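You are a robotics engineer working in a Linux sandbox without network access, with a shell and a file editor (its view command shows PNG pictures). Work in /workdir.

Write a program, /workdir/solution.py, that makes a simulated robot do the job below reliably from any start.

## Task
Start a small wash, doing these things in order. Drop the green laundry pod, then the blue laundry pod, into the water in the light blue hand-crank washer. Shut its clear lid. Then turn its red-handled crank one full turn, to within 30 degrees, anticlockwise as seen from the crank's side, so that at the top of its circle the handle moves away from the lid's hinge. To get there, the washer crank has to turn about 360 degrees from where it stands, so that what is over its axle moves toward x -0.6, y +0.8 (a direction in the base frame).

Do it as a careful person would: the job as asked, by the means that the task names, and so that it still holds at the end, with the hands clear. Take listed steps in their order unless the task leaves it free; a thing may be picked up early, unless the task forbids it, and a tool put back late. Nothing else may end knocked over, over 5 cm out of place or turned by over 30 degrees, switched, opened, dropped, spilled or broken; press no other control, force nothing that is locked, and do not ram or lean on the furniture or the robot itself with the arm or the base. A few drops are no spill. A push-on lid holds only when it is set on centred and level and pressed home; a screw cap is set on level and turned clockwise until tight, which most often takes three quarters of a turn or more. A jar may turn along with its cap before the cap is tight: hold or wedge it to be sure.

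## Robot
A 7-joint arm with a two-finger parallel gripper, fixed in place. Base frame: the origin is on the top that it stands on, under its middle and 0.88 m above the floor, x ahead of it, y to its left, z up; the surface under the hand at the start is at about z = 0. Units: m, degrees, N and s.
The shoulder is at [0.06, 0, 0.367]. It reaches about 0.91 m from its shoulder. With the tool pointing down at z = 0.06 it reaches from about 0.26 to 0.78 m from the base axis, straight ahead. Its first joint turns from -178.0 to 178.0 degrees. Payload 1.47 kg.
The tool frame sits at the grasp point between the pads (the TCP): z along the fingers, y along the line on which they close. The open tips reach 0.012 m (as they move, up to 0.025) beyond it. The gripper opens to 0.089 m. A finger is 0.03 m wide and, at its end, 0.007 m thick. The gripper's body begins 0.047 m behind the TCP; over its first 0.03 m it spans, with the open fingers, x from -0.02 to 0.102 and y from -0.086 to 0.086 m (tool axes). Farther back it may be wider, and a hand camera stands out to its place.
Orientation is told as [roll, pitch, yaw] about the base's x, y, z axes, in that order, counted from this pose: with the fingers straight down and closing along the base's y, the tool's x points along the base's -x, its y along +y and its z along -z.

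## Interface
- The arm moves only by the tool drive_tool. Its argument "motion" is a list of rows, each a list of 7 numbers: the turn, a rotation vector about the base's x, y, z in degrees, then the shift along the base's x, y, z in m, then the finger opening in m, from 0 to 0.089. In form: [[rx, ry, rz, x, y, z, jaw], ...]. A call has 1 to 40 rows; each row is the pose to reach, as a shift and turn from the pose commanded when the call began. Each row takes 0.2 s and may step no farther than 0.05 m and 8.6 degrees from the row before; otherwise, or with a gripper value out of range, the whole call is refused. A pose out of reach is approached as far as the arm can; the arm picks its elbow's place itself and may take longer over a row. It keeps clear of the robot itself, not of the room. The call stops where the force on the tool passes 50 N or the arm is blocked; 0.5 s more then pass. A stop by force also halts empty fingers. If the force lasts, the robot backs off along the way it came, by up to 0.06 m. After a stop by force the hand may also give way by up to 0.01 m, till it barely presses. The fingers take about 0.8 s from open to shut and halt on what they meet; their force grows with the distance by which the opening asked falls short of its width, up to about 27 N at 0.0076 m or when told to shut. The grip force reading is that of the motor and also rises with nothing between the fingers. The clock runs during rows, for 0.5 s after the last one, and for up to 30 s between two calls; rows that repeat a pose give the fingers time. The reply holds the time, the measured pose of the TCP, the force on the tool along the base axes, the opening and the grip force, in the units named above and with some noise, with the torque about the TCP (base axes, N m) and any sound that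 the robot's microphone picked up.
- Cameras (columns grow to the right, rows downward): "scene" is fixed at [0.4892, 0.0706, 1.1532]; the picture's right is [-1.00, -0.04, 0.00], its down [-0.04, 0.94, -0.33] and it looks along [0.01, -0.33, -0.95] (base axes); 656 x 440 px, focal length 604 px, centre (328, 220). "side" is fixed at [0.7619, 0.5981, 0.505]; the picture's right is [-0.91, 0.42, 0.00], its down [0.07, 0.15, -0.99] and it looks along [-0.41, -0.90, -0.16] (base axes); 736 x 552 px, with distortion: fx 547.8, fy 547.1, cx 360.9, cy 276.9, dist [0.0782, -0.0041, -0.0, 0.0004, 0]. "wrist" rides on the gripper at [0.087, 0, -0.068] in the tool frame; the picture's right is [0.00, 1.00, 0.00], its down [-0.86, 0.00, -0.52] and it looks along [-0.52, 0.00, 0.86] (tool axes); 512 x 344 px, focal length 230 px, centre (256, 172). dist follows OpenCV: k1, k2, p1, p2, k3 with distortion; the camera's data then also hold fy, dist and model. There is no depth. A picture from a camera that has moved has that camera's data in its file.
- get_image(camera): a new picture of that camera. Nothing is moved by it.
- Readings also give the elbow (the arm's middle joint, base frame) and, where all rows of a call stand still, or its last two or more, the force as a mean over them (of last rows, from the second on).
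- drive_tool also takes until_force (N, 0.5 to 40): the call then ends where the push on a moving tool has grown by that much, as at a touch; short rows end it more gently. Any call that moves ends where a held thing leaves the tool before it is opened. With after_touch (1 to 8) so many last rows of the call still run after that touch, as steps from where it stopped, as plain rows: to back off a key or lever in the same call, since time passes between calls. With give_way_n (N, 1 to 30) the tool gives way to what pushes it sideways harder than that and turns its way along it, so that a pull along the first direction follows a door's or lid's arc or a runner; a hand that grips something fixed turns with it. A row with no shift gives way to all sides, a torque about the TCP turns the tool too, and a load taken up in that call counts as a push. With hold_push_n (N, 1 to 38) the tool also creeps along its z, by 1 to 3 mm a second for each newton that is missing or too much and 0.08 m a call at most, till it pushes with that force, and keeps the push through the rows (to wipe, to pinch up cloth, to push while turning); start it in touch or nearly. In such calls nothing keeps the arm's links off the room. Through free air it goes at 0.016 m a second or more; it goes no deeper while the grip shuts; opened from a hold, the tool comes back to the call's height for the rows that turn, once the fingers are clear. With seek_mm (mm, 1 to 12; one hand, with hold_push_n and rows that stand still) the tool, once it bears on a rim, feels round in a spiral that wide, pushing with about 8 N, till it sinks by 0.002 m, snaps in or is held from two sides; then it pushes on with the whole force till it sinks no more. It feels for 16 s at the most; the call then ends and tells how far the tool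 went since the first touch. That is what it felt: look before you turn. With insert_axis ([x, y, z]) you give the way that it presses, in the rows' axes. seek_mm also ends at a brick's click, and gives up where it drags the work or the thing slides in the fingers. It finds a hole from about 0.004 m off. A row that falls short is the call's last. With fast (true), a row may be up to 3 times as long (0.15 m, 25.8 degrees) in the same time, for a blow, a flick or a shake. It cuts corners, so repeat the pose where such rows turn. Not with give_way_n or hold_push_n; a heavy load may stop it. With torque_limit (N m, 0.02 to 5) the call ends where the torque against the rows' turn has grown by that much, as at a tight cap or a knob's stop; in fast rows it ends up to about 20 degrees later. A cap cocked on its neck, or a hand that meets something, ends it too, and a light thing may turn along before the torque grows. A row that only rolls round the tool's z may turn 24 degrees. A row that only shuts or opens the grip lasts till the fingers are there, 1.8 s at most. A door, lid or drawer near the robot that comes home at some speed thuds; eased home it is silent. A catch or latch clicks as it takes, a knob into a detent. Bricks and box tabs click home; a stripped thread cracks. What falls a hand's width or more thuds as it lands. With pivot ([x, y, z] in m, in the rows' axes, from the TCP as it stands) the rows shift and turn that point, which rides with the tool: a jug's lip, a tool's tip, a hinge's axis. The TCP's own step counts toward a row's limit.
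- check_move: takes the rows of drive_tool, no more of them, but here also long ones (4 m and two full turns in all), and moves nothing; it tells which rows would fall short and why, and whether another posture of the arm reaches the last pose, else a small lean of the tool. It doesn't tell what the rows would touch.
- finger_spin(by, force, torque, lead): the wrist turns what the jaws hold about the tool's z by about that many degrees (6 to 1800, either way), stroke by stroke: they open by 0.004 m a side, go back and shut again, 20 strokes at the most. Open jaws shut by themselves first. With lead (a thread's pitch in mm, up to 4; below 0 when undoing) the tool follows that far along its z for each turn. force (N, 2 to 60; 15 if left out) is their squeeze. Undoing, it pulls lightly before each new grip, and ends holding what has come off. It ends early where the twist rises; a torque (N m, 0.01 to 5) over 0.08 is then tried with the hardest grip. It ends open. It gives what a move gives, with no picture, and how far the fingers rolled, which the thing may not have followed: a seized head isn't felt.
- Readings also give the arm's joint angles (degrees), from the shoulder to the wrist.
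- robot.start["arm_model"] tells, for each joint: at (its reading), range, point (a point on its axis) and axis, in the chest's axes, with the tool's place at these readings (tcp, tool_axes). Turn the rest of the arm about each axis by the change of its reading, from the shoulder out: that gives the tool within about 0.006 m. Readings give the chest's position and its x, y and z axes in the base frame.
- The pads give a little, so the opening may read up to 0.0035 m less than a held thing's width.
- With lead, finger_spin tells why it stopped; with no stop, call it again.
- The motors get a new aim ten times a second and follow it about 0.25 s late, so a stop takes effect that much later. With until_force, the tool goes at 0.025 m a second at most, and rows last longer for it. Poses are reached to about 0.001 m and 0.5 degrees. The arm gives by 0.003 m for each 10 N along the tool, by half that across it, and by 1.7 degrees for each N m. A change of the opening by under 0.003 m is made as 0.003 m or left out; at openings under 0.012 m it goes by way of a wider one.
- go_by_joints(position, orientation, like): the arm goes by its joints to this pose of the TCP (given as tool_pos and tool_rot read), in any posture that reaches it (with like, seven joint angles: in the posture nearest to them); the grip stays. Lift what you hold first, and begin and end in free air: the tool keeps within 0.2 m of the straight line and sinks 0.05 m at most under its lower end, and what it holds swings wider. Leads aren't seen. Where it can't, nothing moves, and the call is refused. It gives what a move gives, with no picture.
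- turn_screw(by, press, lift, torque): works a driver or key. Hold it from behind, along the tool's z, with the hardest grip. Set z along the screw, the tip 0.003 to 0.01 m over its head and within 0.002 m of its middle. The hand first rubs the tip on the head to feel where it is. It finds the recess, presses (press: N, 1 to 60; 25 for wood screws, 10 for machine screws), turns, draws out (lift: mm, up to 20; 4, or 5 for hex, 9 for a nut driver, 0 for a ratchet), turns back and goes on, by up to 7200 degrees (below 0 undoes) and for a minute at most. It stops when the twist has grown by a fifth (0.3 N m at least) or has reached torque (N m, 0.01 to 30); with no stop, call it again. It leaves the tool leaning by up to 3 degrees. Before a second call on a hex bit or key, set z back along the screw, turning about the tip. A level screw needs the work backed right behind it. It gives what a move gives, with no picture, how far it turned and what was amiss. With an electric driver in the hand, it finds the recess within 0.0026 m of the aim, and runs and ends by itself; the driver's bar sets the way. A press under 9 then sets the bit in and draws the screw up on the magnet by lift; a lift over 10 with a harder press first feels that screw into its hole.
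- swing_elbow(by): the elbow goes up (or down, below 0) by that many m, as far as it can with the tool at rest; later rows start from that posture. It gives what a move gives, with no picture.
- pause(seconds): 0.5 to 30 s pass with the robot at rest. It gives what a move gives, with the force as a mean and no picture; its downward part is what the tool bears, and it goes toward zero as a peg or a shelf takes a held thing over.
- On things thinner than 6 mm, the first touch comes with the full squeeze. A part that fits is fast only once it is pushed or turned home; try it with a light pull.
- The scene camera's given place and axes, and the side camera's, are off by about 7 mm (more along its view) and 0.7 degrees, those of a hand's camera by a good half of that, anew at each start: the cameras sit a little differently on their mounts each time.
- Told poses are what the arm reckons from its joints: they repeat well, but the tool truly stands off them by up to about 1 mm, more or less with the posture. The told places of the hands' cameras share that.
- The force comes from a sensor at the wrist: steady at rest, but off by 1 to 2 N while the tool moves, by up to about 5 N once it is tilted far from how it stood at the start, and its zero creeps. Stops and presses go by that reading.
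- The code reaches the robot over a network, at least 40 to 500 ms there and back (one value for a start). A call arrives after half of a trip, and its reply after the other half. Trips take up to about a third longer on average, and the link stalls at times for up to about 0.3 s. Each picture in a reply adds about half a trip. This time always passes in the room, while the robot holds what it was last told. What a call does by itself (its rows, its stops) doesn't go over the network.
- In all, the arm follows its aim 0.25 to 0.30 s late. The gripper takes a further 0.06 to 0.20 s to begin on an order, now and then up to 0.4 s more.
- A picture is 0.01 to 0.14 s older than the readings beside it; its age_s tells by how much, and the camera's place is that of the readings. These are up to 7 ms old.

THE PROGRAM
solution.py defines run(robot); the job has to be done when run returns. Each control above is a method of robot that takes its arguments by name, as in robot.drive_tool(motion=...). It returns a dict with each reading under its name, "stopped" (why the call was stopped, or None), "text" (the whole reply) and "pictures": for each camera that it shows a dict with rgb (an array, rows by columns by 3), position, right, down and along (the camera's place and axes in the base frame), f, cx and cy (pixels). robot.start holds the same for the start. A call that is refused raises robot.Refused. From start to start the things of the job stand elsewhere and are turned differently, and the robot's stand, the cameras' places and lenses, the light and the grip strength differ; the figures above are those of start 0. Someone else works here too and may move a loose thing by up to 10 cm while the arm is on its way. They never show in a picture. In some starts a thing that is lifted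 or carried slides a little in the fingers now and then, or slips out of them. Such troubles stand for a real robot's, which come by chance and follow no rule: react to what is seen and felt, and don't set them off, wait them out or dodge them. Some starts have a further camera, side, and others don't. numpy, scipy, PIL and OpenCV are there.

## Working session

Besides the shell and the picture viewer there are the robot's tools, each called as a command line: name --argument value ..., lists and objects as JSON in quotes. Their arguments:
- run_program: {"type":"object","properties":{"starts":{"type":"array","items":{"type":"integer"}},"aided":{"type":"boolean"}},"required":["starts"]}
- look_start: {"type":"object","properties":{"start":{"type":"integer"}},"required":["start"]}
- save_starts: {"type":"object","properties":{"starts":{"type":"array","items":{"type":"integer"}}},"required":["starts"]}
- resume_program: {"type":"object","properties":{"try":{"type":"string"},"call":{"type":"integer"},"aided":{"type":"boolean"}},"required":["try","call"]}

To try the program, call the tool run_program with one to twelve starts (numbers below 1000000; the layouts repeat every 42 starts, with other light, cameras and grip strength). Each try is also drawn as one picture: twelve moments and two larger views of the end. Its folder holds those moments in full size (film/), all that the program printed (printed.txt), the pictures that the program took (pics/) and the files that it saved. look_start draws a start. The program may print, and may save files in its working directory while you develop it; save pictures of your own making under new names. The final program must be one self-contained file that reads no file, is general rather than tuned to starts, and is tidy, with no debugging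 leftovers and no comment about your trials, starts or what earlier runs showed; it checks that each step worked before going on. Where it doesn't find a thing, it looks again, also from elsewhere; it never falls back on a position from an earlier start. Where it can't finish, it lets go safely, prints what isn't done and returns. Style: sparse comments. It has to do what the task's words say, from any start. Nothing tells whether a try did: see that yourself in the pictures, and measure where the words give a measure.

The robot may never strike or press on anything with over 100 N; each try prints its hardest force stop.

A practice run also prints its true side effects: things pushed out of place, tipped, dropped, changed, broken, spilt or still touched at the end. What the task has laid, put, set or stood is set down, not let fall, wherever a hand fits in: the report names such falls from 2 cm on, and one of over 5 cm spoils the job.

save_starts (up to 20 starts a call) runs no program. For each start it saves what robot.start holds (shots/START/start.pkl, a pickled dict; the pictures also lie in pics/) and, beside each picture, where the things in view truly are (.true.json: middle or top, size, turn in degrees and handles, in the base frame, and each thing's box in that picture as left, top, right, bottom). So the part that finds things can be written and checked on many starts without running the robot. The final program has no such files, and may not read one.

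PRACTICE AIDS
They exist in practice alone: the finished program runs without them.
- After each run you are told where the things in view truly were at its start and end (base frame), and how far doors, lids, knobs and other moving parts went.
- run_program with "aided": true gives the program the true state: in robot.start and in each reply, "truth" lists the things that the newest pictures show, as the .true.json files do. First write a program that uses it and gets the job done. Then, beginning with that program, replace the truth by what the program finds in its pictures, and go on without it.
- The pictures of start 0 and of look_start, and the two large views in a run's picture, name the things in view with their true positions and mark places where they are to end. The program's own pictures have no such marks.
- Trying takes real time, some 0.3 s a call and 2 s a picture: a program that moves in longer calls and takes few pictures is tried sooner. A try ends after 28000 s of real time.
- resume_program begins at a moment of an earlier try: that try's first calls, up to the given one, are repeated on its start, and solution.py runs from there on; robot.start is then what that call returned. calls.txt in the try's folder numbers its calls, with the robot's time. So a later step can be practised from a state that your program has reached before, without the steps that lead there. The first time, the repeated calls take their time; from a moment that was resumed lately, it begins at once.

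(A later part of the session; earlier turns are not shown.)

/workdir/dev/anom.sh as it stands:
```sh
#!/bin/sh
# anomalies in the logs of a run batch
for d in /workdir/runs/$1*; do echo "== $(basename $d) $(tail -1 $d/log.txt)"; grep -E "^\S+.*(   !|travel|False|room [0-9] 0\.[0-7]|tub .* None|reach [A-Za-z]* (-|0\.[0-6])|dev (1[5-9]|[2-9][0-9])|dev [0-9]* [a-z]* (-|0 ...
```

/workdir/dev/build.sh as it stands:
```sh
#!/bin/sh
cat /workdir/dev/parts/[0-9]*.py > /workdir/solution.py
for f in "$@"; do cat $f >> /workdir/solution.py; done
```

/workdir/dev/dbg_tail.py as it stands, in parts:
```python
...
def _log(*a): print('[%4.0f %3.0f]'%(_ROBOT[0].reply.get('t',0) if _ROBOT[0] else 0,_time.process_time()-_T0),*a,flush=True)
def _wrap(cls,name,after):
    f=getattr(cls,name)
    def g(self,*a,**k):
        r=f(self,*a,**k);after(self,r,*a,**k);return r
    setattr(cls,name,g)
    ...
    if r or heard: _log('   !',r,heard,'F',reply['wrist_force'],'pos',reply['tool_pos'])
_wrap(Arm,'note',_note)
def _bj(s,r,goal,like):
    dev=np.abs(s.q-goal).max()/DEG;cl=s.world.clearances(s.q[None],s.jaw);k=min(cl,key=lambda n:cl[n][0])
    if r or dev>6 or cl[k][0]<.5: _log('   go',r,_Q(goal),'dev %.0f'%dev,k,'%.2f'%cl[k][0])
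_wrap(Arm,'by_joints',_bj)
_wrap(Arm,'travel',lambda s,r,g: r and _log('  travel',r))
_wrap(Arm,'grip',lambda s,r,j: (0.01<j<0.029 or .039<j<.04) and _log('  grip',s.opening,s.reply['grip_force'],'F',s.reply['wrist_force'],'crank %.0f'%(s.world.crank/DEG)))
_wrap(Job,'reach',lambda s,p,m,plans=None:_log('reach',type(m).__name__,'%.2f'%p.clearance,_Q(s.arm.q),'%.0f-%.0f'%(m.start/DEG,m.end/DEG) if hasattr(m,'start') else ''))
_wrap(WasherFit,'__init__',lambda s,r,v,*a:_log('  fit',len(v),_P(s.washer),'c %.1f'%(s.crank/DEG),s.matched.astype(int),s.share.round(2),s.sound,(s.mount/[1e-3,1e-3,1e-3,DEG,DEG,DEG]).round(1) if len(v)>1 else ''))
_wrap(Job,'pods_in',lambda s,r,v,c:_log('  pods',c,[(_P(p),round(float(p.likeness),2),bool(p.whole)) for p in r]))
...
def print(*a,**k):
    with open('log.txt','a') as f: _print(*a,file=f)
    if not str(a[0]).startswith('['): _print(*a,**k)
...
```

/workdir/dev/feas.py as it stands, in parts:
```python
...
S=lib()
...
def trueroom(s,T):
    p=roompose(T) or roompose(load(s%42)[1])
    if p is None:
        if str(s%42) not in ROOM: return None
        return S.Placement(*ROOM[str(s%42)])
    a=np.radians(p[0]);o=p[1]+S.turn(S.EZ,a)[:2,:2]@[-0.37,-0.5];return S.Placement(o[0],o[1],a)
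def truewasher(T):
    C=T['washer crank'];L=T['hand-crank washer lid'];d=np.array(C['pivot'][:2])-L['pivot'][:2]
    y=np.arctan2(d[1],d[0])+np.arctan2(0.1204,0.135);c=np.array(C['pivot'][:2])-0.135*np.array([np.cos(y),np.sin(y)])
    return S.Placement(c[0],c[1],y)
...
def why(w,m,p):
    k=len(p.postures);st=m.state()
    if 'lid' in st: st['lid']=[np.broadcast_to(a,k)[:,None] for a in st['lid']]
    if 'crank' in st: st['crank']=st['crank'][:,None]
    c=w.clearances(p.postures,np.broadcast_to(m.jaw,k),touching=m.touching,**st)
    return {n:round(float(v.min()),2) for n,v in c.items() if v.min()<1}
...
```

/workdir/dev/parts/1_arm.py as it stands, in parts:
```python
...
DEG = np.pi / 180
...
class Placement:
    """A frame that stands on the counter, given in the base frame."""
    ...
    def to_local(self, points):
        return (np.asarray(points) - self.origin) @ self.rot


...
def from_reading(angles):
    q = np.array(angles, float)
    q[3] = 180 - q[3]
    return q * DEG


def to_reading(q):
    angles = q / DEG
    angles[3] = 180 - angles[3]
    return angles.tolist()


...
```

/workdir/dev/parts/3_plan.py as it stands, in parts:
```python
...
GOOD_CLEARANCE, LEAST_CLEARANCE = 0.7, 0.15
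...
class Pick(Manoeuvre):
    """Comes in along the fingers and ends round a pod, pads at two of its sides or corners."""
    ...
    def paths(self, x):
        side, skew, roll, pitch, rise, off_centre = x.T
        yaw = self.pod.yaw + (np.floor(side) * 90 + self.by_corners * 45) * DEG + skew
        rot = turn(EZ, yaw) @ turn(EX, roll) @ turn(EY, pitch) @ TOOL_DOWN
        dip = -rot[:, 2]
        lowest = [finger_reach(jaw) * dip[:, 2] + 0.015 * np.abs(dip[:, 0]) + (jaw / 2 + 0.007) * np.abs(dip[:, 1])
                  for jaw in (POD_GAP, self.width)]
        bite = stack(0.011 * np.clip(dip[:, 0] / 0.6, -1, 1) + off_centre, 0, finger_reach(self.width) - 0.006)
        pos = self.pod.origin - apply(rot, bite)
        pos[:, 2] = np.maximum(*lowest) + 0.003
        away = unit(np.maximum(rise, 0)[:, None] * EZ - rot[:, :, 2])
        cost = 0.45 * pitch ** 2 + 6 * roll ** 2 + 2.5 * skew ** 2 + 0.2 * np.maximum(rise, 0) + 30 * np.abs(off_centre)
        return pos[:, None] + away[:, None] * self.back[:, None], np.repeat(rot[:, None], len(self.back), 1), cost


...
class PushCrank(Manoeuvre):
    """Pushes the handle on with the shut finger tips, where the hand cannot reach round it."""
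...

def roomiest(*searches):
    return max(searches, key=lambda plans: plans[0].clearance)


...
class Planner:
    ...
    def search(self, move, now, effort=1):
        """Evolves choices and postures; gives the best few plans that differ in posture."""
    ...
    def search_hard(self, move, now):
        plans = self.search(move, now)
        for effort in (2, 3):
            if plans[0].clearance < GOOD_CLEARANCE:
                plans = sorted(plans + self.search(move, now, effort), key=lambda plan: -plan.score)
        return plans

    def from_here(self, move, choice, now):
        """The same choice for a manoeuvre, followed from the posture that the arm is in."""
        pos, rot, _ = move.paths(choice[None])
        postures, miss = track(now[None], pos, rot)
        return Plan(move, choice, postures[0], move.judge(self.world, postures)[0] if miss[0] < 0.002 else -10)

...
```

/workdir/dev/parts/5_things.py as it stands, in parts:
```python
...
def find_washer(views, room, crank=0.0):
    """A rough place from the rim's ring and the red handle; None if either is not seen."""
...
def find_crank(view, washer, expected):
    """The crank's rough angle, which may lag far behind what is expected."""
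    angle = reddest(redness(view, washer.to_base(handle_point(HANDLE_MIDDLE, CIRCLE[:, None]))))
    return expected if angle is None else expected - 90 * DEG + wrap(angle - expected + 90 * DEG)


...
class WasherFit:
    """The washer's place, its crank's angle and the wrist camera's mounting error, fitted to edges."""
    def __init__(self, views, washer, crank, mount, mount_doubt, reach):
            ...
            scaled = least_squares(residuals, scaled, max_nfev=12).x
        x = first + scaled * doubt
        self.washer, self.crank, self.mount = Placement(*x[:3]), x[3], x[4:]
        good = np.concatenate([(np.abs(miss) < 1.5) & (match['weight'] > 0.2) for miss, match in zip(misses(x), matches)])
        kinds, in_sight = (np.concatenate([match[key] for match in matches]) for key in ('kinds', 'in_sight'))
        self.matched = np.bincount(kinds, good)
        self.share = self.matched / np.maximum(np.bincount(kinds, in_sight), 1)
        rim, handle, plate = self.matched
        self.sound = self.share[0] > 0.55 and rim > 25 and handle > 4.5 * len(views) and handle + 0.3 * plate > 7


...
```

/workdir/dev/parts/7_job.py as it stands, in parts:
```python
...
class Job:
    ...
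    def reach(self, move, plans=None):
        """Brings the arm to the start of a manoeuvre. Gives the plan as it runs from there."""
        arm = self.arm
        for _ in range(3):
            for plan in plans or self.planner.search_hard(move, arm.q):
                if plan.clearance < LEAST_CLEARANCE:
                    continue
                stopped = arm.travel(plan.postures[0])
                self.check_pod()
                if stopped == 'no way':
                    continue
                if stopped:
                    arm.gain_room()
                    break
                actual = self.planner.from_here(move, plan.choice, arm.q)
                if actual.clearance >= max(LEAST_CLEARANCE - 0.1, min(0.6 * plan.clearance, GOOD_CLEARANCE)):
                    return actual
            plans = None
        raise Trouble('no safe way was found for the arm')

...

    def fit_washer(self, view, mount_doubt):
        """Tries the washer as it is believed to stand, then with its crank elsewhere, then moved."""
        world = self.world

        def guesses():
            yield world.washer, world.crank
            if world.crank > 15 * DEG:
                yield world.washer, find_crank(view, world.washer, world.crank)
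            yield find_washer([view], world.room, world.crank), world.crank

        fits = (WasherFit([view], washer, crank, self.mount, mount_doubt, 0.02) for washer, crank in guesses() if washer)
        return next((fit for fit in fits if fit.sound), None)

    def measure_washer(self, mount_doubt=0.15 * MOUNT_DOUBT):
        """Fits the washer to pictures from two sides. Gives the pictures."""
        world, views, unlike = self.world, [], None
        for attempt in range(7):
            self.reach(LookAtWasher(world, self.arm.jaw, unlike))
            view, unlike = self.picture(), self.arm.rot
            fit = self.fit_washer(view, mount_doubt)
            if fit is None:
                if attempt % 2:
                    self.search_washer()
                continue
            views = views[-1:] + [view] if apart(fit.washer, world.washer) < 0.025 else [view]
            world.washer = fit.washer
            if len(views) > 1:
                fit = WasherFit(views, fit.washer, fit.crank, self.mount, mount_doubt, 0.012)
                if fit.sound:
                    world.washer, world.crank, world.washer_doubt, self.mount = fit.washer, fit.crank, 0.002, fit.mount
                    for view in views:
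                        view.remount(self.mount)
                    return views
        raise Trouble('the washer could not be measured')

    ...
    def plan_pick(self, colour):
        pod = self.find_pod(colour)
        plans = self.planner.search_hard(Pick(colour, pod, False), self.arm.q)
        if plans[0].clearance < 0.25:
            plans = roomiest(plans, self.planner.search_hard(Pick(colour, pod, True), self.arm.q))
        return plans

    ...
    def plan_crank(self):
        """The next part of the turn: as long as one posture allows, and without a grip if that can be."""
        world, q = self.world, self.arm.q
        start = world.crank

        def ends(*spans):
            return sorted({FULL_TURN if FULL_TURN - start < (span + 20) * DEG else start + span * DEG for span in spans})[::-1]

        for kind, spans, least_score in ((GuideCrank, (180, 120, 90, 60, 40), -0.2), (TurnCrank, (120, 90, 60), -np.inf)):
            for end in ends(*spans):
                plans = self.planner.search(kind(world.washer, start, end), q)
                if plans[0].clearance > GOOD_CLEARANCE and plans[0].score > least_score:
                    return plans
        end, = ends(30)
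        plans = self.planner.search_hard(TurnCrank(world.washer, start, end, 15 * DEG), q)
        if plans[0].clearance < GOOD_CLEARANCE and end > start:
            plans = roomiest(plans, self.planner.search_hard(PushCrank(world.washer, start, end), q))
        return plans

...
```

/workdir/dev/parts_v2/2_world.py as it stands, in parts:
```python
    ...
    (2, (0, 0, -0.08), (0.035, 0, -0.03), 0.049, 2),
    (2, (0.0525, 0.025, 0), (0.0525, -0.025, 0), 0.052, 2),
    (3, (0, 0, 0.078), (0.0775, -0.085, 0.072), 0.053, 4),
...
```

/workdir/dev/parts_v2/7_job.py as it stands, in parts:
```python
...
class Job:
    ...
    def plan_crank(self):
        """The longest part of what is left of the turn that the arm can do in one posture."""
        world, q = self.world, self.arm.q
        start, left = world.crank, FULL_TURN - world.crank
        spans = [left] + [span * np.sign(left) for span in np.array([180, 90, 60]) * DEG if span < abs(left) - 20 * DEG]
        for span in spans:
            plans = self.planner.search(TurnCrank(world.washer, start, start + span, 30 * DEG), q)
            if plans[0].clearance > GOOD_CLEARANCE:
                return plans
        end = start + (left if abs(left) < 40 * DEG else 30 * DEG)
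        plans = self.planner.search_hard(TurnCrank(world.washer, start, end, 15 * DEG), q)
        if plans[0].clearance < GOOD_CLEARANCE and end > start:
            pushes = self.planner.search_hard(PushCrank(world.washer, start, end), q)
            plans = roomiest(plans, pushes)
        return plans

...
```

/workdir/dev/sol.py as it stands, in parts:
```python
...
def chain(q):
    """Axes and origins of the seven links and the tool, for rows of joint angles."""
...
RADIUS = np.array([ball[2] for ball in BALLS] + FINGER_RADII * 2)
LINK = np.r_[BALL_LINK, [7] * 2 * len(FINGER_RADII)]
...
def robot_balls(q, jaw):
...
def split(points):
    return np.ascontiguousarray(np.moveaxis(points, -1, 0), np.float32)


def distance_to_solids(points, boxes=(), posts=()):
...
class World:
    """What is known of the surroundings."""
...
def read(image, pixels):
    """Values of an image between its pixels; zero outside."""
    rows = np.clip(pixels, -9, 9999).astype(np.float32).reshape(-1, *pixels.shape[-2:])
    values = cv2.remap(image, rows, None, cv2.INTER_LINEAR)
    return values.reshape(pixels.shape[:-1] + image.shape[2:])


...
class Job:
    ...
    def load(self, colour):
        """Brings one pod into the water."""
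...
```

```bash
cd /workdir; sh dev/anom.sh 047 | grep -v "fit 1\|pods \|heard: click\|stopped in row [0-9]*: touch \[\] F .* 0\.2[45]" | awk '/^== /{p=($2!~/499|514/)} p' | cut -c1-150
```

```text
== 047_start474 Done: turn the crank
[ 111  17]    go refused [-26,11,6,163,53,-10,-94] dev 39 room 2.13
[ 114  18]    go refused [-20,-2,-8,146,40,-15,-57] dev 20 room 1.69
[ 117  18]    ! stopped in row 6: the held thing left the tool; the commanded pose is now the measured one [] F [0.1, 0.2, 0.9] pos [0.3768, -0.2292, 
[ 117  18]   travel stopped in row 6: the held thing left the tool; the commanded pose is now the measured one
[ 119  18]   tub blue None
[ 125  18]   tub blue None
[ 132  19]   tub blue None
[ 144  20]   tub blue None
[ 183  23]    ! None ['heard: thud'] F [0.0, 0.5, 1.3] pos [0.5701, -0.2165, 0.2286]
[ 273  40] reach GuideCrank 0.97 [38,62,-77,92,82,45,-55] -1-59
[ 322  58] reach TurnCrank 1.11 [9,54,-43,68,30,43,-28] 54-84
[ 388  86] reach PushCrank 1.30 [-3,57,-41,64,65,51,98] 83-113
[ 446 116] reach PushCrank 0.93 [-51,73,45,46,-8,53,34] 112-142
[ 509 154] reach PushCrank 0.32 [-15,66,-16,44,13,52,33] 141-171
[ 557 180] reach TurnCrank 0.71 [10,72,-18,51,-43,63,28] 175-205
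[ 607 193] reach TurnCrank 1.34 [0,70,13,61,-88,76,46] 206-326
[ 656 196]   fit 2 (0.6050 -0.2017 353.9) c 183.7 [127   6   8] [0.94 0.18 1.  ] False [ 0.4 -1.5  7.2  0.1 -0.1 -0.1]
[ 667 197] reach GuideCrank 1.27 [21,53,-30,69,-36,53,22] 326-360
== 047_start478 Done: turn the crank
[  56  12]    go refused [-12,18,5,158,88,-9,-94] dev 67 self 2.23
[  65  12]    go None [-21,1,1,131,72,24,-110] dev 18 room 1.28
[ 114  16]    go refused [-41,-8,21,141,87,10,-116] dev 31 self 1.58
[ 232  29] reach GuideCrank 0.77 [-19,33,12,98,-6,6,-19] -0-60
[ 290  49] reach TurnCrank 1.10 [2,46,-14,70,-12,37,-10] 53-83
[ 359  76] reach PushCrank 1.23 [-4,59,-29,52,48,55,37] 80-110
[ 415 112] reach PushCrank 0.80 [9,67,-32,49,-7,48,51] 106-136
[ 470 154] reach PushCrank 0.21 [-4,64,-11,48,-4,48,-128] 134-164
[ 514 168] reach TurnCrank 0.79 [23,81,-25,49,-56,64,35] 156-276
[ 580 173] reach GuideCrank 1.26 [31,59,-18,75,-70,62,44] 275-360
== 047_start481 Done: turn the crank
[ 106  27] reach Pick 0.37 [-81,-14,-2,173,-8,38,-154] 
[ 202  47] reach GuideCrank 1.12 [6,15,-9,110,38,41,-77] 0-60
[ 237  52] reach GuideCrank 0.92 [38,88,-15,51,-83,106,56] 54-234
[ 285  64] reach TurnCrank 1.34 [27,29,-14,104,-9,45,-26] 231-360
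== 047_start483 Done: turn the crank
[ 105  17]    go None [41,-57,10,62,9,12,-54] dev 37 self 2.23
[ 195  26]    go None [106,-1,-18,148,12,78,31] dev 19 room 2.02
[ 236  37]    go None [38,71,77,118,-60,79,106] dev 4 room 0.47
[ 249  38]    go None [-63,66,87,158,-66,87,50] dev 1 room 0.32
[ 250  38]    go None [-62,66,87,158,-66,86,48] dev 3 room 0.09
[ 252  38]    go None [-62,66,87,158,-66,86,48] dev 2 room 0.19
[ 264  41]    ! the arm was blocked; the commanded pose is now the measured one [] F [0.2, 0.9, -0.8] pos [0.2369, 0.1087, 0.0896]
[ 264  41]    go the arm was blocked; the commanded pose is now the measured one [-26,61,60,126,-41,96,-149] dev 3 room 0.24
[ 264  41]   travel the arm was blocked; the commanded pose is now the measured one
[ 266  49]   travel no way
[ 266  55]   travel no way
[ 281  55]    ! the arm was blocked (upper arm on something outside); the commanded pose is now the measured one [] F [0.5, 1.0, -1.0] pos [0.2281, 0.
[ 281  55]    go the arm was blocked (upper arm on something outside); the commanded pose is now the measured one [-30,61,62,129,-45,91,-146] dev 7 ro
[ 281  55]   travel the arm was blocked (upper arm on something outside); the commanded pose is now the measured one
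[ 288  65]   travel no way
[ 288  70]   travel no way
[ 314  72] reach Pick 0.48 [-59,68,87,157,-66,89,56] 
[ 334  78]    go None [-40,70,83,144,-42,114,48] dev 4 room 0.28
[ 337  78]    go None [-15,67,76,132,-16,139,31] dev 1 room 0.47
[ 446  97] reach GuideCrank 0.96 [25,-28,46,147,-17,59,135] 0-40
[ 508 120] reach TurnCrank 0.98 [34,-34,35,152,-5,60,123] 38-68
[ 581 148] reach TurnCrank 0.97 [28,-27,38,152,-6,62,121] 68-98
[ 649 171] reach TurnCrank 0.82 [17,-26,32,156,18,56,90] 98-128
[ 725 200] reach TurnCrank 0.75 [74,14,24,154,119,-46,35] 126-156
[ 805 219] reach GuideCrank 0.77 [112,47,-80,130,50,81,55] 155-195
[ 886 251] reach TurnCrank 0.91 [106,51,-71,117,42,79,66] 192-222
[ 909 254]    go refused [121,40,-72,136,15,100,71] dev 40 room 1.01
[ 961 275]    go refused [112,55,-40,66,13,139,133] dev 23 stand 2.04
[ 976 276] reach TurnCrank 0.74 [95,67,-63,83,29,101,73] 220-250
[1050 296] reach TurnCrank 0.69 [93,64,-60,81,22,100,76] 249-279
[1115 310] reach TurnCrank 0.69 [2,-26,49,153,21,32,91] 281-311
[1169 321] reach TurnCrank 0.98 [94,-3,-8,151,111,-44,23] 313-360
== 047_start497 Done: turn the crank
[  25   8] room 4 0.71 (-0.4763 -0.4919 -0.5)
[  60  11]    go None [-12,1,-1,122,13,41,114] dev 17 room 2.16
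[  81  13]    go None [-9,1,-19,156,-34,43,139] dev 17 room 1.72
[  83  13]    go None [5,1,-38,158,-39,39,142] dev 33 room 1.50
[  86  13]    go None [2,-1,-29,161,-37,30,151] dev 27 room 1.94
[  87  13]    go None [-10,0,-19,161,-37,32,146] dev 15 room 1.73
[  88  13]    go None [4,1,-36,160,-38,34,142] dev 31 room 1.53
[ 198  32] reach GuideCrank 1.15 [7,37,-14,82,13,33,-15] 0-40
[ 253  55] reach TurnCrank 1.34 [-4,45,7,67,-33,50,10] 37-67
[ 305  74] reach TurnCrank 0.70 [5,49,-11,68,-21,40,5] 62-92
[ 368 104] reach PushCrank 1.10 [-34,60,37,57,-18,47,-102] 88-118
[ 430 135]    go None [-17,69,4,41,120,85,-52] dev 33 self 2.23
[ 437 135] reach PushCrank 0.84 [-21,71,-18,55,98,76,-126] 116-146
[ 507 174] reach PushCrank 0.40 [-34,74,14,57,80,63,-85] 145-175
[ 517 175]    go None [-33,88,14,38,67,67,-69] dev 1 room 0.41
[ 579 226] reach TurnCrank 0.17 [26,81,-16,51,-71,67,44] 177-207
[ 633 242] reach TurnCrank 1.18 [37,81,-35,52,-42,59,37] 207-327
[ 692 247] reach GuideCrank 1.30 [14,56,4,52,-49,70,23] 328-360
== 047_start540 Done: turn the crank
[   0   2] room 2 0.62 (-0.3865 -0.4940 -0.8)
[   5   5] room 4 0.50 (-0.3723 -0.4968 -0.5)
[  13  10] room 6 0.71 (-0.3702 -0.5014 -0.2)
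[  23  17] room 8 0.64 (-0.3702 -0.5014 -0.2)
[ 110  52] reach Pick 0.41 [-117,-12,-2,171,-4,36,153] 
[ 117  52]    ! out of reach [] F [0.3, 0.0, 0.0] pos [-0.0286, -0.1477, 0.037]
[ 152  62] reach Pick 0.35 [-114,-12,-4,171,-5,36,155] 
[ 293  82] reach GuideCrank 0.86 [8,26,-30,92,-8,74,74] 0-60
[ 344  99] reach GuideCrank 0.83 [52,45,-34,157,-110,75,-65] 76-116
[ 347  99]    ! stopped in row 6: touch [] F [-1.9, -0.8, 0.8] pos [0.4418, -0.2081, 0.1672]
[ 384 109] reach GuideCrank 1.13 [9,-16,-37,153,93,4,-27] 55-115
[ 441 118] reach GuideCrank 0.81 [-6,67,-47,52,26,112,53] 110-200
[ 489 129] reach GuideCrank 1.20 [1,56,-50,76,47,87,42] 198-258
[ 533 138] reach TurnCrank 1.21 [-9,49,-11,64,-9,82,77] 258-360
[ 577 139]    go None [-41,2,32,107,-4,70,155] dev 22 self 2.23
[ 579 139]    go None [-41,2,32,107,-4,70,155] dev 21 self 2.23
== 047_start556 Done: turn the crank
[ 204  30] reach GuideCrank 1.24 [11,43,-37,66,8,86,72] -0-90
[ 259  45] reach GuideCrank 0.86 [61,42,-41,145,-105,61,-88] 86-126
[ 304  51] reach GuideCrank 0.85 [-2,68,-47,47,40,108,61] 122-302
[ 354  56] reach TurnCrank 1.38 [-7,32,-6,82,-6,60,84] 307-360
```

```bash
cd /workdir; awk -F'[][]' '{t=$2+0} t>=290&&t<=386' runs/047_start540/log.txt | cut -c1-170; echo; awk -F'[][]' '{t=$2+0} t>=190&&t<=345' runs/047_start483/log.txt | cut -c1-190; head -8 runs/047_start483/log.txt | grep room; grep "room [0-9] " runs/047_start483/log.txt; cat dev/t_blk.py
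```

```text
[ 293  82] reach GuideCrank 0.86 [8,26,-30,92,-8,74,74] 0-60
[ 312  83] reach LookAtWasher 1.72 [-7,-23,-2,136,-7,48,14] 
[ 312  83]   fit 1 (0.5481 -0.0482 266.3) c 57.1 [59 18  0] [0.89 1.   0.  ] True 
[ 317  83] reach LookAtWasher 1.72 [-6,10,2,93,-10,83,126] 
[ 317  84]   fit 1 (0.5476 -0.0484 266.7) c 58.7 [58  4  3] [0.89 0.8  1.  ] False 
[ 317  84]   fit 1 (0.5476 -0.0484 266.8) c 109.8 [59  7  3] [0.91 0.58 1.  ] True 
[ 317  85]   fit 2 (0.5478 -0.0482 268.1) c 76.1 [116  18   2] [0.87 0.72 0.67] True [-1.4 -1.5 -3.9 -0.1  0.2  0.2]
[ 344  99] reach GuideCrank 0.83 [52,45,-34,157,-110,75,-65] 76-116
[ 347  99]    ! stopped in row 6: the force on the tool changed by as much as was asked; the commanded pose now lies on the row's line, as far along as the tool got [] F 
[ 354  99]    go None [65,6,-36,161,-59,69,-21] dev 7 self 2.23
[ 362  99] reach LookAtWasher 1.72 [38,6,-35,103,-18,76,105] 
[ 362 100]   fit 1 (0.5482 -0.0488 267.7) c 61.4 [54 13  0] [0.93 1.   0.  ] True 
[ 367 100] reach LookAtWasher 1.72 [40,-15,-45,118,-16,64,-8] 
[ 367 100]   fit 1 (0.5482 -0.0488 267.4) c 63.1 [57 18  0] [0.86 1.   0.  ] True 
[ 367 101]   fit 2 (0.5482 -0.0487 266.8) c 55.1 [110  30   0] [0.89 1.   0.  ] True [-1.5 -1.5 -4.  -0.1  0.2  0.2]
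[ 384 109] reach GuideCrank 1.13 [9,-16,-37,153,93,4,-27] 55-115

[ 195  26]    go None [106,-1,-18,148,12,78,31] dev 19 room 2.02
[ 236  37]    go None [38,71,77,118,-60,79,106] dev 4 room 0.47
[ 249  38]    go None [-63,66,87,158,-66,87,50] dev 1 room 0.32
[ 250  38]    go None [-62,66,87,158,-66,86,48] dev 3 room 0.09
[ 252  38]    go None [-62,66,87,158,-66,86,48] dev 2 room 0.19
[ 264  41]    ! the arm was blocked; the commanded pose is now the measured one [] F [0.2, 0.9, -0.8] pos [0.2369, 0.1087, 0.0896]
[ 264  41]    go the arm was blocked; the commanded pose is now the measured one [-26,61,60,126,-41,96,-149] dev 3 room 0.24
[ 264  41]   travel the arm was blocked; the commanded pose is now the measured one
[ 266  49]   travel no way
[ 266  55]   travel no way
[ 281  55]    ! the arm was blocked (upper arm on something outside); the commanded pose is now the measured one [] F [0.5, 1.0, -1.0] pos [0.2281, 0.0894, 0.0776]
[ 281  55]    go the arm was blocked (upper arm on something outside); the commanded pose is now the measured one [-30,61,62,129,-45,91,-146] dev 7 room 0.24
[ 281  55]   travel the arm was blocked (upper arm on something outside); the commanded pose is now the measured one
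[ 288  65]   travel no way
[ 288  70]   travel no way
[ 314  72]    go None [-59,68,87,157,-66,89,56] dev 0 room 0.50
[ 314  72] reach Pick 0.48 [-59,68,87,157,-66,89,56] 
[ 315  73]   pods blue [('(0.1952 0.0663 -46.0)', 0.96, True)]
[ 319  73]   pods blue [('(0.1937 0.0662 -39.0)', 0.93, True)]
[ 324  73]   grip 0.0319 14.8 F [0.5, 0.4, 0.4] crank 1
[ 334  78]    go None [-40,70,83,144,-42,114,48] dev 4 room 0.28
[ 337  78]    go None [-15,67,76,132,-16,139,31] dev 1 room 0.47
[   0   2] room 2 0.98 (0.5030 -0.5720 90.0)
[   8   3]    go None [129,-5,-41,84,0,109,-26] dev 9 room 1.81
[  27   7] room 4 0.80 (0.5000 -0.5760 90.0)
[   0   2] room 2 0.98 (0.5030 -0.5720 90.0)
[  27   7] room 4 0.80 (0.5000 -0.5760 90.0)
from feas import *
np.set_printoptions(precision=3,suppress=True)
room=S.Placement(-.37,-.5,0)
for Q in eval(sys.argv[1]):
    b=S.robot_balls(S.from_reading(Q)[None],.062)[0];L=room.to_local(b);out=[]
    for n,d in [(f'box{i}',S.distance_to_solids(L,[x])) for i,x in enumerate(S.ROOM_BOXES)]+[(f'post{i}',S.distance_to_solids(L,posts=[x])) for i,x in enumerate(S.ROOM_POSTS)]+[('stand',S.distance_to_solids(b,S.STAND_BOXES,S.STAND_POSTS))]:
        g=np.where(S.LINK>=1,d-S.RADIUS,9);i=g.argmin()
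        if g.min()<0.04: out.append(f'{n}:{g.min()*1000:.0f}mm L{S.LINK[i]}#{i} {b[i]}')
    print(Q,out)
```

```bash
cd /workdir/runs; cat 0[0-3]*/log.txt 04[0-5]*/log.txt | grep " fit " | python3 -c "
import sys,re,collections
H={1:collections.Counter(),2:collections.Counter()}
for l in sys.stdin:
    m=re.search(r'fit (\d) .* \[ *(\d+) +(\d+) +(\d+)\] \[(.*?)\] (True|False)',l)
    if not m: continue
    n=int(m.group(1))
    if m.group(6)=='True' and n in H: H[n][round(float(m.group(5).split()[1]),1)]+=1
for n in H: print(n,sorted(H[n].items()))
"; cd /workdir/dev; cat > t_blk.py <<'E'
from feas import *
np.set_printoptions(precision=3,suppress=True)
s=int(sys.argv[2]) if len(sys.argv)>2 else 0
room=trueroom(s,load(s)[1]);print(room.origin,room.yaw/S.DEG)
for Q in eval(sys.argv[1]):
    b=S.robot_balls(S.from_reading(Q)[None],.062)[0];L=room.to_local(b);out=[]
    for n,d in [(f'box{i}',S.distance_to_solids(L,[x])) for i,x in enumerate(S.ROOM_BOXES)]+[(f'post{i}',S.distance_to_solids(L,posts=[x])) for i,x in enumerate(S.ROOM_POSTS)]+[('stand',S.distance_to_solids(b,S.STAND_BOXES,S.STAND_POSTS))]:
        g=np.where(S.LINK>=1,d-S.RADIUS,9);i=g.argmin()
        if g.min()<0.04: out.append(f'{n}:{g.min()*1000:.0f}mm L{S.LINK[i]}#{i} room{L[i]}')
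    print(Q,out)
E
grep -n "blocked" ../runs/047_start483/calls.txt | head; OMP_NUM_THREADS=1 python3 t_blk.py "[[-26,61,60,126,-41,96,-149],[-30,61,62,129,-45,91,-146],[-62,66,87,158,-66,86,48],[-59,68,87,157,-66,89,56],[-40,70,83,144,-42,114,48],[38,71,77,118,-60,79,106]]" 21; ls ../runs/047_start483 ../runs/047_start483/film; awk '$2>=230&&$2<=316' ../runs/047_start483/calls.txt | head -50 | tr '\n' ';'
```

```text
1 [(0.4, 2), (0.5, 1), (0.6, 1), (0.7, 6), (0.8, 6), (0.9, 44), (1.0, 400)]
2 [(0.8, 4), (0.9, 16), (1.0, 196)]
[ 0.5   -0.569  0.   ] 90.0
[-26, 61, 60, 126, -41, 96, -149] ['box0:5mm L4#29 room[0.737 0.048 0.249]', 'box2:10mm L2#14 room[0.508 0.182 0.505]', 'box4:33mm L2#14 room[0.508 0.182 0.505]', 'post0:23mm L7#64 room[0.662 0.169 0.123]']
[-30, 61, 62, 129, -45, 91, -146] ['box0:10mm L4#29 room[0.725 0.053 0.255]', 'box2:8mm L2#14 room[0.491 0.188 0.507]', 'box4:31mm L2#14 room[0.491 0.188 0.507]', 'post0:21mm L7#64 room[0.661 0.166 0.118]']
[-62, 66, 87, 158, -66, 86, 48] ['box2:14mm L2#14 room[0.366 0.271 0.506]', 'post0:34mm L7#54 room[0.638 0.219 0.169]', 'stand:30mm L7#71 room[0.683 0.318 0.097]']
[-59, 68, 87, 157, -66, 89, 56] ['box2:19mm L2#14 room[0.371 0.258 0.497]', 'stand:29mm L7#71 room[0.689 0.319 0.097]']
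[-40, 70, 83, 144, -42, 114, 48] ['box2:30mm L2#14 room[0.438 0.198 0.485]']
[38, 71, 77, 118, -60, 79, 106] ['box7:22mm L2#14 room[0.782 0.26  0.474]']
../runs/047_start483:
calls.txt
film
film.png
log.txt
pics
printed.txt
solution.py
views.txt

../runs/047_start483/film:
00_0s.png
01_33s.png
02_85s.png
03_126s.png
04_182s.png
05_258s.png
06_427s.png
07_602s.png
08_753s.png
09_879s.png
10_1091s.png
11_1216s.png
115 230.9 s go_by_joints;116 232.3 s go_by_joints;117 233.7 s go_by_joints;118 235.6 s go_by_joints;119 237.3 s go_by_joints;120 239.0 s go_by_joints;121 240.5 s go_by_joints;122 243.1 s go_by_joints;123 244.7 s go_by_joints;124 246.2 s go_by_joints;125 247.6 s go_by_joints;126 249.0 s go_by_joints;127 250.2 s go_by_joints;128 251.6 s go_by_joints;129 257.8 s go_by_joints;130 260.5 s go_by_joints;131 262.1 s go_by_joints;132 263.7 s go_by_joints;133 266.3 s drive_tool;134 280.6 s go_by_joints;135 283.2 s drive_tool;136 285.7 s drive_tool;137 288.1 s drive_tool;138 307.8 s go_by_joints;139 310.3 s go_by_joints;140 312.7 s go_by_joints;141 314.0 s go_by_joints;142 315.1 s drive_tool;143 315.5 s get_image;
```

```bash
cd /workdir/dev; grep -h "reach Pick" ../runs/*_start{147,189,483}/log.txt; cat > t_21.py <<'E'
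from feas import *
np.set_printoptions(precision=2,suppress=True,linewidth=170)
d,T=load(21);w=S.World();w.room=trueroom(21,T);w.washer=truewasher(T);w.washer_doubt=.002
pod=S.Placement(0.195,0.066,139*S.DEG);w.pods={'blue':pod}
P=S.Planner(w);q=S.from_reading([106,-1,-18,148,12,78,31])
for corners in (False,True):
  for rep in range(2):
    for p in P.search(S.Pick('blue',pod,corners),q,3)[:3]:
        print(corners,'%.2f %.2f'%(p.clearance,p.score),np.round(S.to_reading(p.postures[4])),np.degrees(p.choice[1:4]).round(),why(w,p.move,p),flush=True)
E
OMP_NUM_THREADS=1 python3 t_21.py
```

```text
[  43  13] reach Pick 1.28 [-99,7,6,155,-23,51,-8] 
[  45  12] reach Pick 1.20 [-52,14,-38,151,-10,54,155] 
[ 104  21] reach Pick 0.60 [126,30,-82,158,33,55,-37] 
[ 140  20] reach Pick 1.32 [-67,16,-24,148,-11,55,156] 
[ 314  72] reach Pick 0.48 [-59,68,87,157,-66,89,56] 
False 0.68 -0.23 [102.  39. -51. 158.  49.  45. -52.] [  0.  -4. -32.] {'stand': 0.71, 'room': 0.68, 'handle': 0.68}
False 0.35 -1.46 [-60.  67.  68. 161. -85.  80.  53.] [ -7.   6. -25.] {'stand': 0.35, 'room': 0.35}
False 0.32 -1.55 [-111.   65.   51.  164.  -73.   50. -113.] [-5. 10. 37.] {'stand': 0.35, 'room': 0.32}
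False 0.94 0.08 [105.  37. -51. 161.  52.  41. -40.] [ -9.   3. -30.] {'stand': 0.94, 'room': 0.95, 'handle': 0.94}
False 0.67 -0.30 [102.  39. -51. 158.  49.  46. 126.] [ 2.  6. 33.] {'stand': 0.67, 'room': 0.67, 'handle': 0.68}
False 0.45 -1.34 [-55.  69.  68. 158. -82.  84.  57.] [ -8.   9. -28.] {'stand': 0.48, 'room': 0.45, 'handle': 0.92}
True 1.12 0.02 [110.  48. -60. 159.  66.  57. 153.] [  7. -10.  28.] {}
True 0.98 -0.03 [106.  42. -57. 160.  62.  50. -24.] [  7.  10. -27.] {'room': 0.98}
True 0.83 -0.64 [-38.  73.  66. 155.  96. -63. 105.] [-1. -5. 18.] {'stand': 0.83, 'self': 0.88, 'room': 0.87, 'handle': 0.84}
True 0.96 -0.03 [106.  42. -57. 159.  62.  51. -24.] [  7.  10. -28.] {'room': 0.96}
True 0.94 -0.66 [-35.  74.  65. 156.  94. -65. -78.] [  7.   5. -17.] {'self': 0.99, 'room': 0.94}
True 0.42 -1.39 [114.  74. -66. 153.  76.  87. -39.] [  6.   6. -35.] {'stand': 0.49, 'room': 0.42, 'handle': 0.46}
```

View /workdir/runs/047_start483/film/05_258s.png

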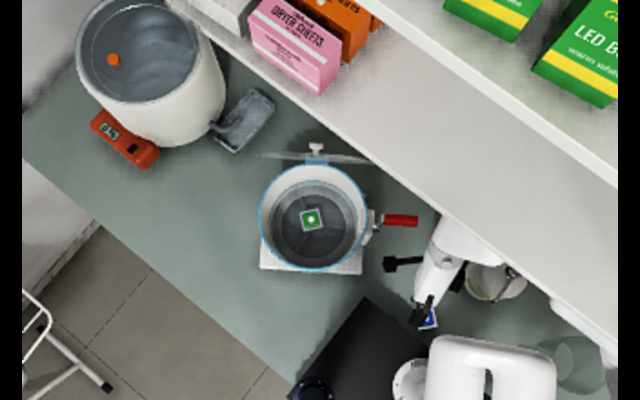

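```bash
cd /workdir; grep -h "grip 0.04" runs/*/log.txt | head; cat > solution.py <<'E'
def run(robot):
    print(robot.start['text'][:700])
    print(robot.start['joint angles'])
    robot.get_image(camera='scene')
    try: robot.get_image(camera='side')
    except Exception as e: print(e)
E
```

```text
(no output)
```

resume_program --try "047_start483" --call 134

```text
start 483: the program ran to its end; ended at 282 s after 2 calls; force stops 0; side effects: none; picture: runs/048_start483/film.png
truly, at the start (base frame, m): laundry pod middle [-0.023, -0.164, 0.009], turned 41.0 degrees; hand-crank washer middle [0.202, 0.408, 0.109], turned -55.0 degrees; laundry pod middle [0.195, 0.066, 0.009], turned 139.0 degrees; hand-crank washer lid middle [0.267, 0.456, 0.333], turned to 74.7 degrees (shut 0.0, open 100.0); washer crank middle [0.286, 0.271, 0.201], turned to -0.0 degrees (shut 0.0, open 360.0); dryer sheet box middle [0.305, 0.522, 0.635], turned -89.0 degrees; colour sheet box middle [0.37, 0.522, 0.635], turned -88.0 degrees
truly, at the end (base frame, m): laundry pod middle [0.198, 0.415, 0.102], turned 143.0 degrees; hand-crank washer middle [0.202, 0.408, 0.109], turned -55.0 degrees; laundry pod middle [0.195, 0.066, 0.009], turned 139.0 degrees; hand-crank washer lid middle [0.267, 0.456, 0.333], turned to 74.6 degrees (shut 0.0, open 100.0); washer crank middle [0.286, 0.271, 0.201], turned to 0.2 degrees (shut 0.0, open 360.0); detergent dispenser middle [0.359, 0.01, 0.097], turned -90.0 degrees; detergent dispenser pump middle [0.342, 0.01, 0.22], slid to -0.0 (shut 0.0, open 0.014); laundry jug middle [0.299, -0.21, 0.073], turned 110.0 degrees; top centre laundry drawer middle [0.106, 0.322, -0.15], slid to 0.0 (shut 0.0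, open 0.42); right laundry drawer middle [0.106, -0.244, -0.15], slid to 0.0 (shut 0.0, open 0.42)
truly, parts that move: hand-crank washer lid turns from 0 (shut) to 100 (open) degrees: 74.7 at the start, 74.6 to 74.7 on the way, 74.6 at the end; washer crank turns from 0 (shut) to 360 (open) degrees: -0 at the start, -0 to 0.2 on the way, 0.2 at the end; detergent dispenser pump slides from 0 (shut) to 14 (open) mm: -0 at the start, -0 to -0 on the way, -0 at the end; top centre laundry drawer slides from 0 (shut) to 420 (open) mm: 0 at the start, 0 to 0 on the way, 0 at the end; spin dryer power switch turns from 0 (shut) to 12 (open) degrees: -0 at the start, -0 to -0 on the way, -0 at the end; spin dryer lid turns from 0 (shut) to 100 (open) degrees: -0 at the start, -0 to -0 on the way, -0 at the end; spin dryer drum turns from 0 (shut) to 360 (open) degrees: -0 at the start, -0 to -0 on the way, -0 at the end; right laundry drawer slides from 0 (shut) to 420 (open) mm: 0 at the start, 0 to 0 on the way, 0 at the end
t: 280.6
tool_pos: [0.2282, 0.0894, 0.0774]
tool_rot: [11.6, 54.4, 43.2]
wrist_force: [0.5, 1.0, -1.0]
ft_torque: [-0.11, 0.11, 0.06]
opening: 0.0623
grip_force: 0.0
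joint angles: [-37.0, 60.6, 59.4, 132.5, -42.0, 88.0, -149.3]
elbow: [0.3018, -0.125, 0.4879]
the upper arm leant on something, up to 42 N
chest position: [0.0002, -0.0001, 0.3672]
chest axes: [[1.0, 0.0, -0.0001], [0.0, 1.0, 0.0001], [0.0001, -0.0001, 1.0]]
stops so far: 2
stopped: the arm was blocked (upper arm on something outside); the commanded pose is now the measured one
[-37.0, 60.6, 59.4, 132.5, -42.0, 88.0, -149.3]
```

```bash
cd /workdir/dev; ./build.sh dbg_tail.py; OMP_NUM_THREADS=1 python3 t_blk.py "[[-37.0, 60.6, 59.4, 132.5, -42.0, 88.0, -149.3]]" 21; python3 - <<'E'
import sol as S, numpy as np
np.set_printoptions(precision=3,suppress=True)
q=S.from_reading([-37.0, 60.6, 59.4, 132.5, -42.0, 88.0, -149.3])
R,O=S.chain(q[None]);print(O[0]);print(R[0,2]);print(R[0,3])
b=S.robot_balls(q[None],.062)[0]
for i in range(3,26): print(i,S.LINK[i],b[i],S.RADIUS[i],'top %.3f'%(b[i,2]+S.RADIUS[i]))
E
ls ../runs/048_start483/pics
```

```text
[ 0.5   -0.569  0.   ] 90.0
[-37.0, 60.6, 59.4, 132.5, -42.0, 88.0, -149.3] ['box0:16mm L4#29 room[0.668 0.059 0.236]', 'box2:9mm L2#14 room[0.46  0.199 0.506]', 'box4:32mm L2#14 room[0.46  0.199 0.506]', 'post0:3mm L7#64 room[0.625 0.189 0.104]', 'post1:34mm L7#64 room[0.625 0.189 0.104]']
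[[ 0.06   0.     0.367]
 [ 0.06   0.     0.367]
 [ 0.264 -0.154  0.511]
 [ 0.302 -0.125  0.488]
 [ 0.399  0.13   0.267]
 [ 0.399  0.13   0.267]
 [ 0.336  0.149  0.163]
 [ 0.228  0.089  0.077]]
[[ 0.718 -0.031  0.696]
 [ 0.537  0.661 -0.524]
 [-0.443  0.75   0.491]]
[[ 0.998 -0.059  0.031]
 [-0.024 -0.75  -0.661]
 [ 0.062  0.659 -0.75 ]]
3 0 [0.06  0.    0.297] 0.051 top 0.348
4 0 [0.06  0.    0.367] 0.051 top 0.418
5 0 [ 0.048 -0.016  0.367] 0.053 top 0.420
6 0 [0.078 0.024 0.367] 0.053 top 0.420
7 1 [0.108 0.064 0.367] 0.054 top 0.421
8 1 [0.145 0.033 0.394] 0.054 top 0.448
9 1 [0.182 0.002 0.421] 0.054 top 0.475
10 1 [ 0.162 -0.039  0.426] 0.051 top 0.477
11 1 [ 0.192 -0.1    0.46 ] 0.051 top 0.511
12 2 [ 0.208 -0.112  0.472] 0.049 top 0.521
13 2 [ 0.268 -0.119  0.481] 0.049 top 0.530
14 2 [ 0.301 -0.109  0.506] 0.052 top 0.558
15 2 [ 0.302 -0.142  0.469] 0.052 top 0.521
16 3 [ 0.304 -0.177  0.429] 0.053 top 0.482
17 3 [ 0.331 -0.155  0.414] 0.053 top 0.467
18 3 [ 0.359 -0.133  0.398] 0.053 top 0.451
19 3 [ 0.386 -0.111  0.382] 0.053 top 0.435
20 3 [ 0.385 -0.087  0.417] 0.047 top 0.464
21 3 [ 0.383 -0.067  0.447] 0.047 top 0.494
22 3 [ 0.385 -0.045  0.42 ] 0.044 top 0.464
23 3 [ 0.387 -0.022  0.4  ] 0.044 top 0.444
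24 3 [0.389 0.    0.38 ] 0.044 top 0.424
25 4 [0.393 0.023 0.357] 0.044 top 0.401
168_scene.json
168_scene.png
169_side.json
169_side.png
```

```bash
cd /workdir/dev; python3 - <<'E'
p='parts/2_world.py';s=open(p).read()
s=s.replace("(2, (0.0525, 0.025, 0), (0.0525, -0.025, 0), 0.052, 2),","(2, (0.0525, 0.031, 0), (0.0525, -0.025, 0), 0.055, 2),")
open(p,'w').write(s)
p='parts/3_plan.py';s=open(p).read()
s=s.replace("""        for effort in (2, 3):
            if plans[0].clearance < GOOD_CLEARANCE:
""","""        for effort, enough in ((2, GOOD_CLEARANCE), (3, GOOD_CLEARANCE), (4, 0.55), (4, 0.4)):
            if plans[0].clearance < enough:
""")
s=s.replace("plans = sorted(plans + self.search(move, now, effort), key=lambda plan: -plan.score)","plans = best_first(plans + self.search(move, now, effort))")
s=s.replace('''def roomiest(*searches):
    return max(searches, key=lambda plans: plans[0].clearance)
''','''def best_first(plans):
    return sorted(plans, key=lambda plan: -plan.score)
''')
s=s.replace("""        cost = 0.45 * pitch ** 2 + 6 * roll ** 2 + 2.5 * skew ** 2 + 0.2 * np.maximum(rise, 0) + 30 * np.abs(off_centre)
""","""        cost = 0.45 * pitch ** 2 + 6 * roll ** 2 + 2.5 * skew ** 2 + 0.2 * np.maximum(rise, 0) + 30 * np.abs(off_centre)
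        cost += 0.9 * self.by_corners
""")
open(p,'w').write(s)
p='parts/7_job.py';s=open(p).read()
s=s.replace("actual = self.planner.from_here(move, plan.choice, arm.q)","actual = self.planner.from_here(plan.move, plan.choice, arm.q)")
s=s.replace("""        if plans[0].clearance < 0.25:
            plans = roomiest(plans, self.planner.search_hard(Pick(colour, pod, True), self.arm.q))
""","""        if plans[0].clearance < 0.55:
            plans = best_first(plans + self.planner.search_hard(Pick(colour, pod, True), self.arm.q))
""")
s=s.replace("""            plans = roomiest(plans, self.planner.search_hard(PushCrank(world.washer, start, end), q))
""","""            pushes = self.planner.search_hard(PushCrank(world.washer, start, end), q)
            plans = max(plans, pushes, key=lambda found: found[0].clearance)
""")
old=s[s.index("    def fit_washer"):s.index("    def measure_washer")]
new='''    def fit_washer(self, view, mount_doubt):
        """Tries the washer as it is believed to stand, then with its crank elsewhere, then moved."""
        world = self.world
        fit = WasherFit([view], world.washer, world.crank, self.mount, mount_doubt, 0.02)
        if fit.share[1] < 0.4 and world.crank > 15 * DEG:
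            crank = find_crank(view, world.washer, world.crank)
            fit = WasherFit([view], world.washer, crank, self.mount, mount_doubt, 0.02)
        if not fit.sound and (moved := find_washer([view], world.room, world.crank)):
            fit = WasherFit([view], moved, world.crank, self.mount, mount_doubt, 0.02)
        return fit

'''
s=s.replace(old,new).replace("            if fit is None:\n                if attempt % 2:","            if not fit.sound:\n                if attempt % 2:")
open(p,'w').write(s)
p='parts/5_things.py';s=open(p).read()
s=s.replace("""self.sound = self.share[0] > 0.55 and rim > 25 and handle > 4.5 * len(views) and handle + 0.3 * plate > 7""",
"""self.sound = (self.share[0] > 0.55 and self.share[1] > 0.65 and rim > 25
                      and handle > (5, 19)[len(views) > 1] and handle + 0.3 * plate > 7)""")
open(p,'w').write(s)
p='dbg_tail.py';s=open(p).read()
s=s.replace("_wrap(Arm,'note',_note)","""_wrap(Arm,'note',_note)
_STD=('t:','tool_pos','tool_rot','wrist_force','ft_torque','opening','grip_force','joint angles','elbow:','chest ','stops so far','stopped:','heard')
def _odd(s,r,reply,aim=None):
    for l in reply['text'].split('\\n'):
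        if l.strip() and not l.startswith(_STD) and l not in _SEEN:
            _SEEN.add(l);_log('   ODD',l[:150],reply['joint angles'])
_SEEN=set()
_wrap(Arm,'note',_odd)""")
open(p,'w').write(s)
E
./build.sh dbg_tail.py; cat > t_pick.py <<'E'
from feas import *
import types
np.set_printoptions(precision=0,suppress=True,linewidth=170)
for s,k in eval(sys.argv[1]):
    d,T=load(s);w=S.World();w.room=trueroom(s,T);w.washer=truewasher(T);w.washer_doubt=.002
    c=T['pods'][k];pod=S.Placement(*c['centre'][:2],np.radians(c['yaw']));w.pods={'blue':pod};P=S.Planner(w)
    J=types.SimpleNamespace(world=w,planner=P,find_pod=lambda c:pod,arm=types.SimpleNamespace(q=S.from_reading(d['joint angles'])))
    for rep in range(3):
        t0=time.time();p=S.Job.plan_pick(J,'blue')[0]
        print(s,pod.origin*1000,p.move.by_corners,'%.2f %.2f'%(p.clearance,p.score),np.round(S.to_reading(p.postures[4])),np.degrees(p.choice[1:4]).round(),why(w,p.move,p),'t%.0f'%(time.time()-t0),flush=True)
E
python3 -c "
from feas import *
for s in (19,21,36,37): print(s,[p['centre'][:2] for p in load(s)[1]['pods']])"
```

```text
19 [[0.184, 0.01], [0.057, -0.149]]
21 [[-0.023, -0.164], [0.195, 0.066]]
36 [[-0.025, -0.145], [0.266, -0.096]]
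37 [[0.039, -0.154], [0.22, -0.002]]
```

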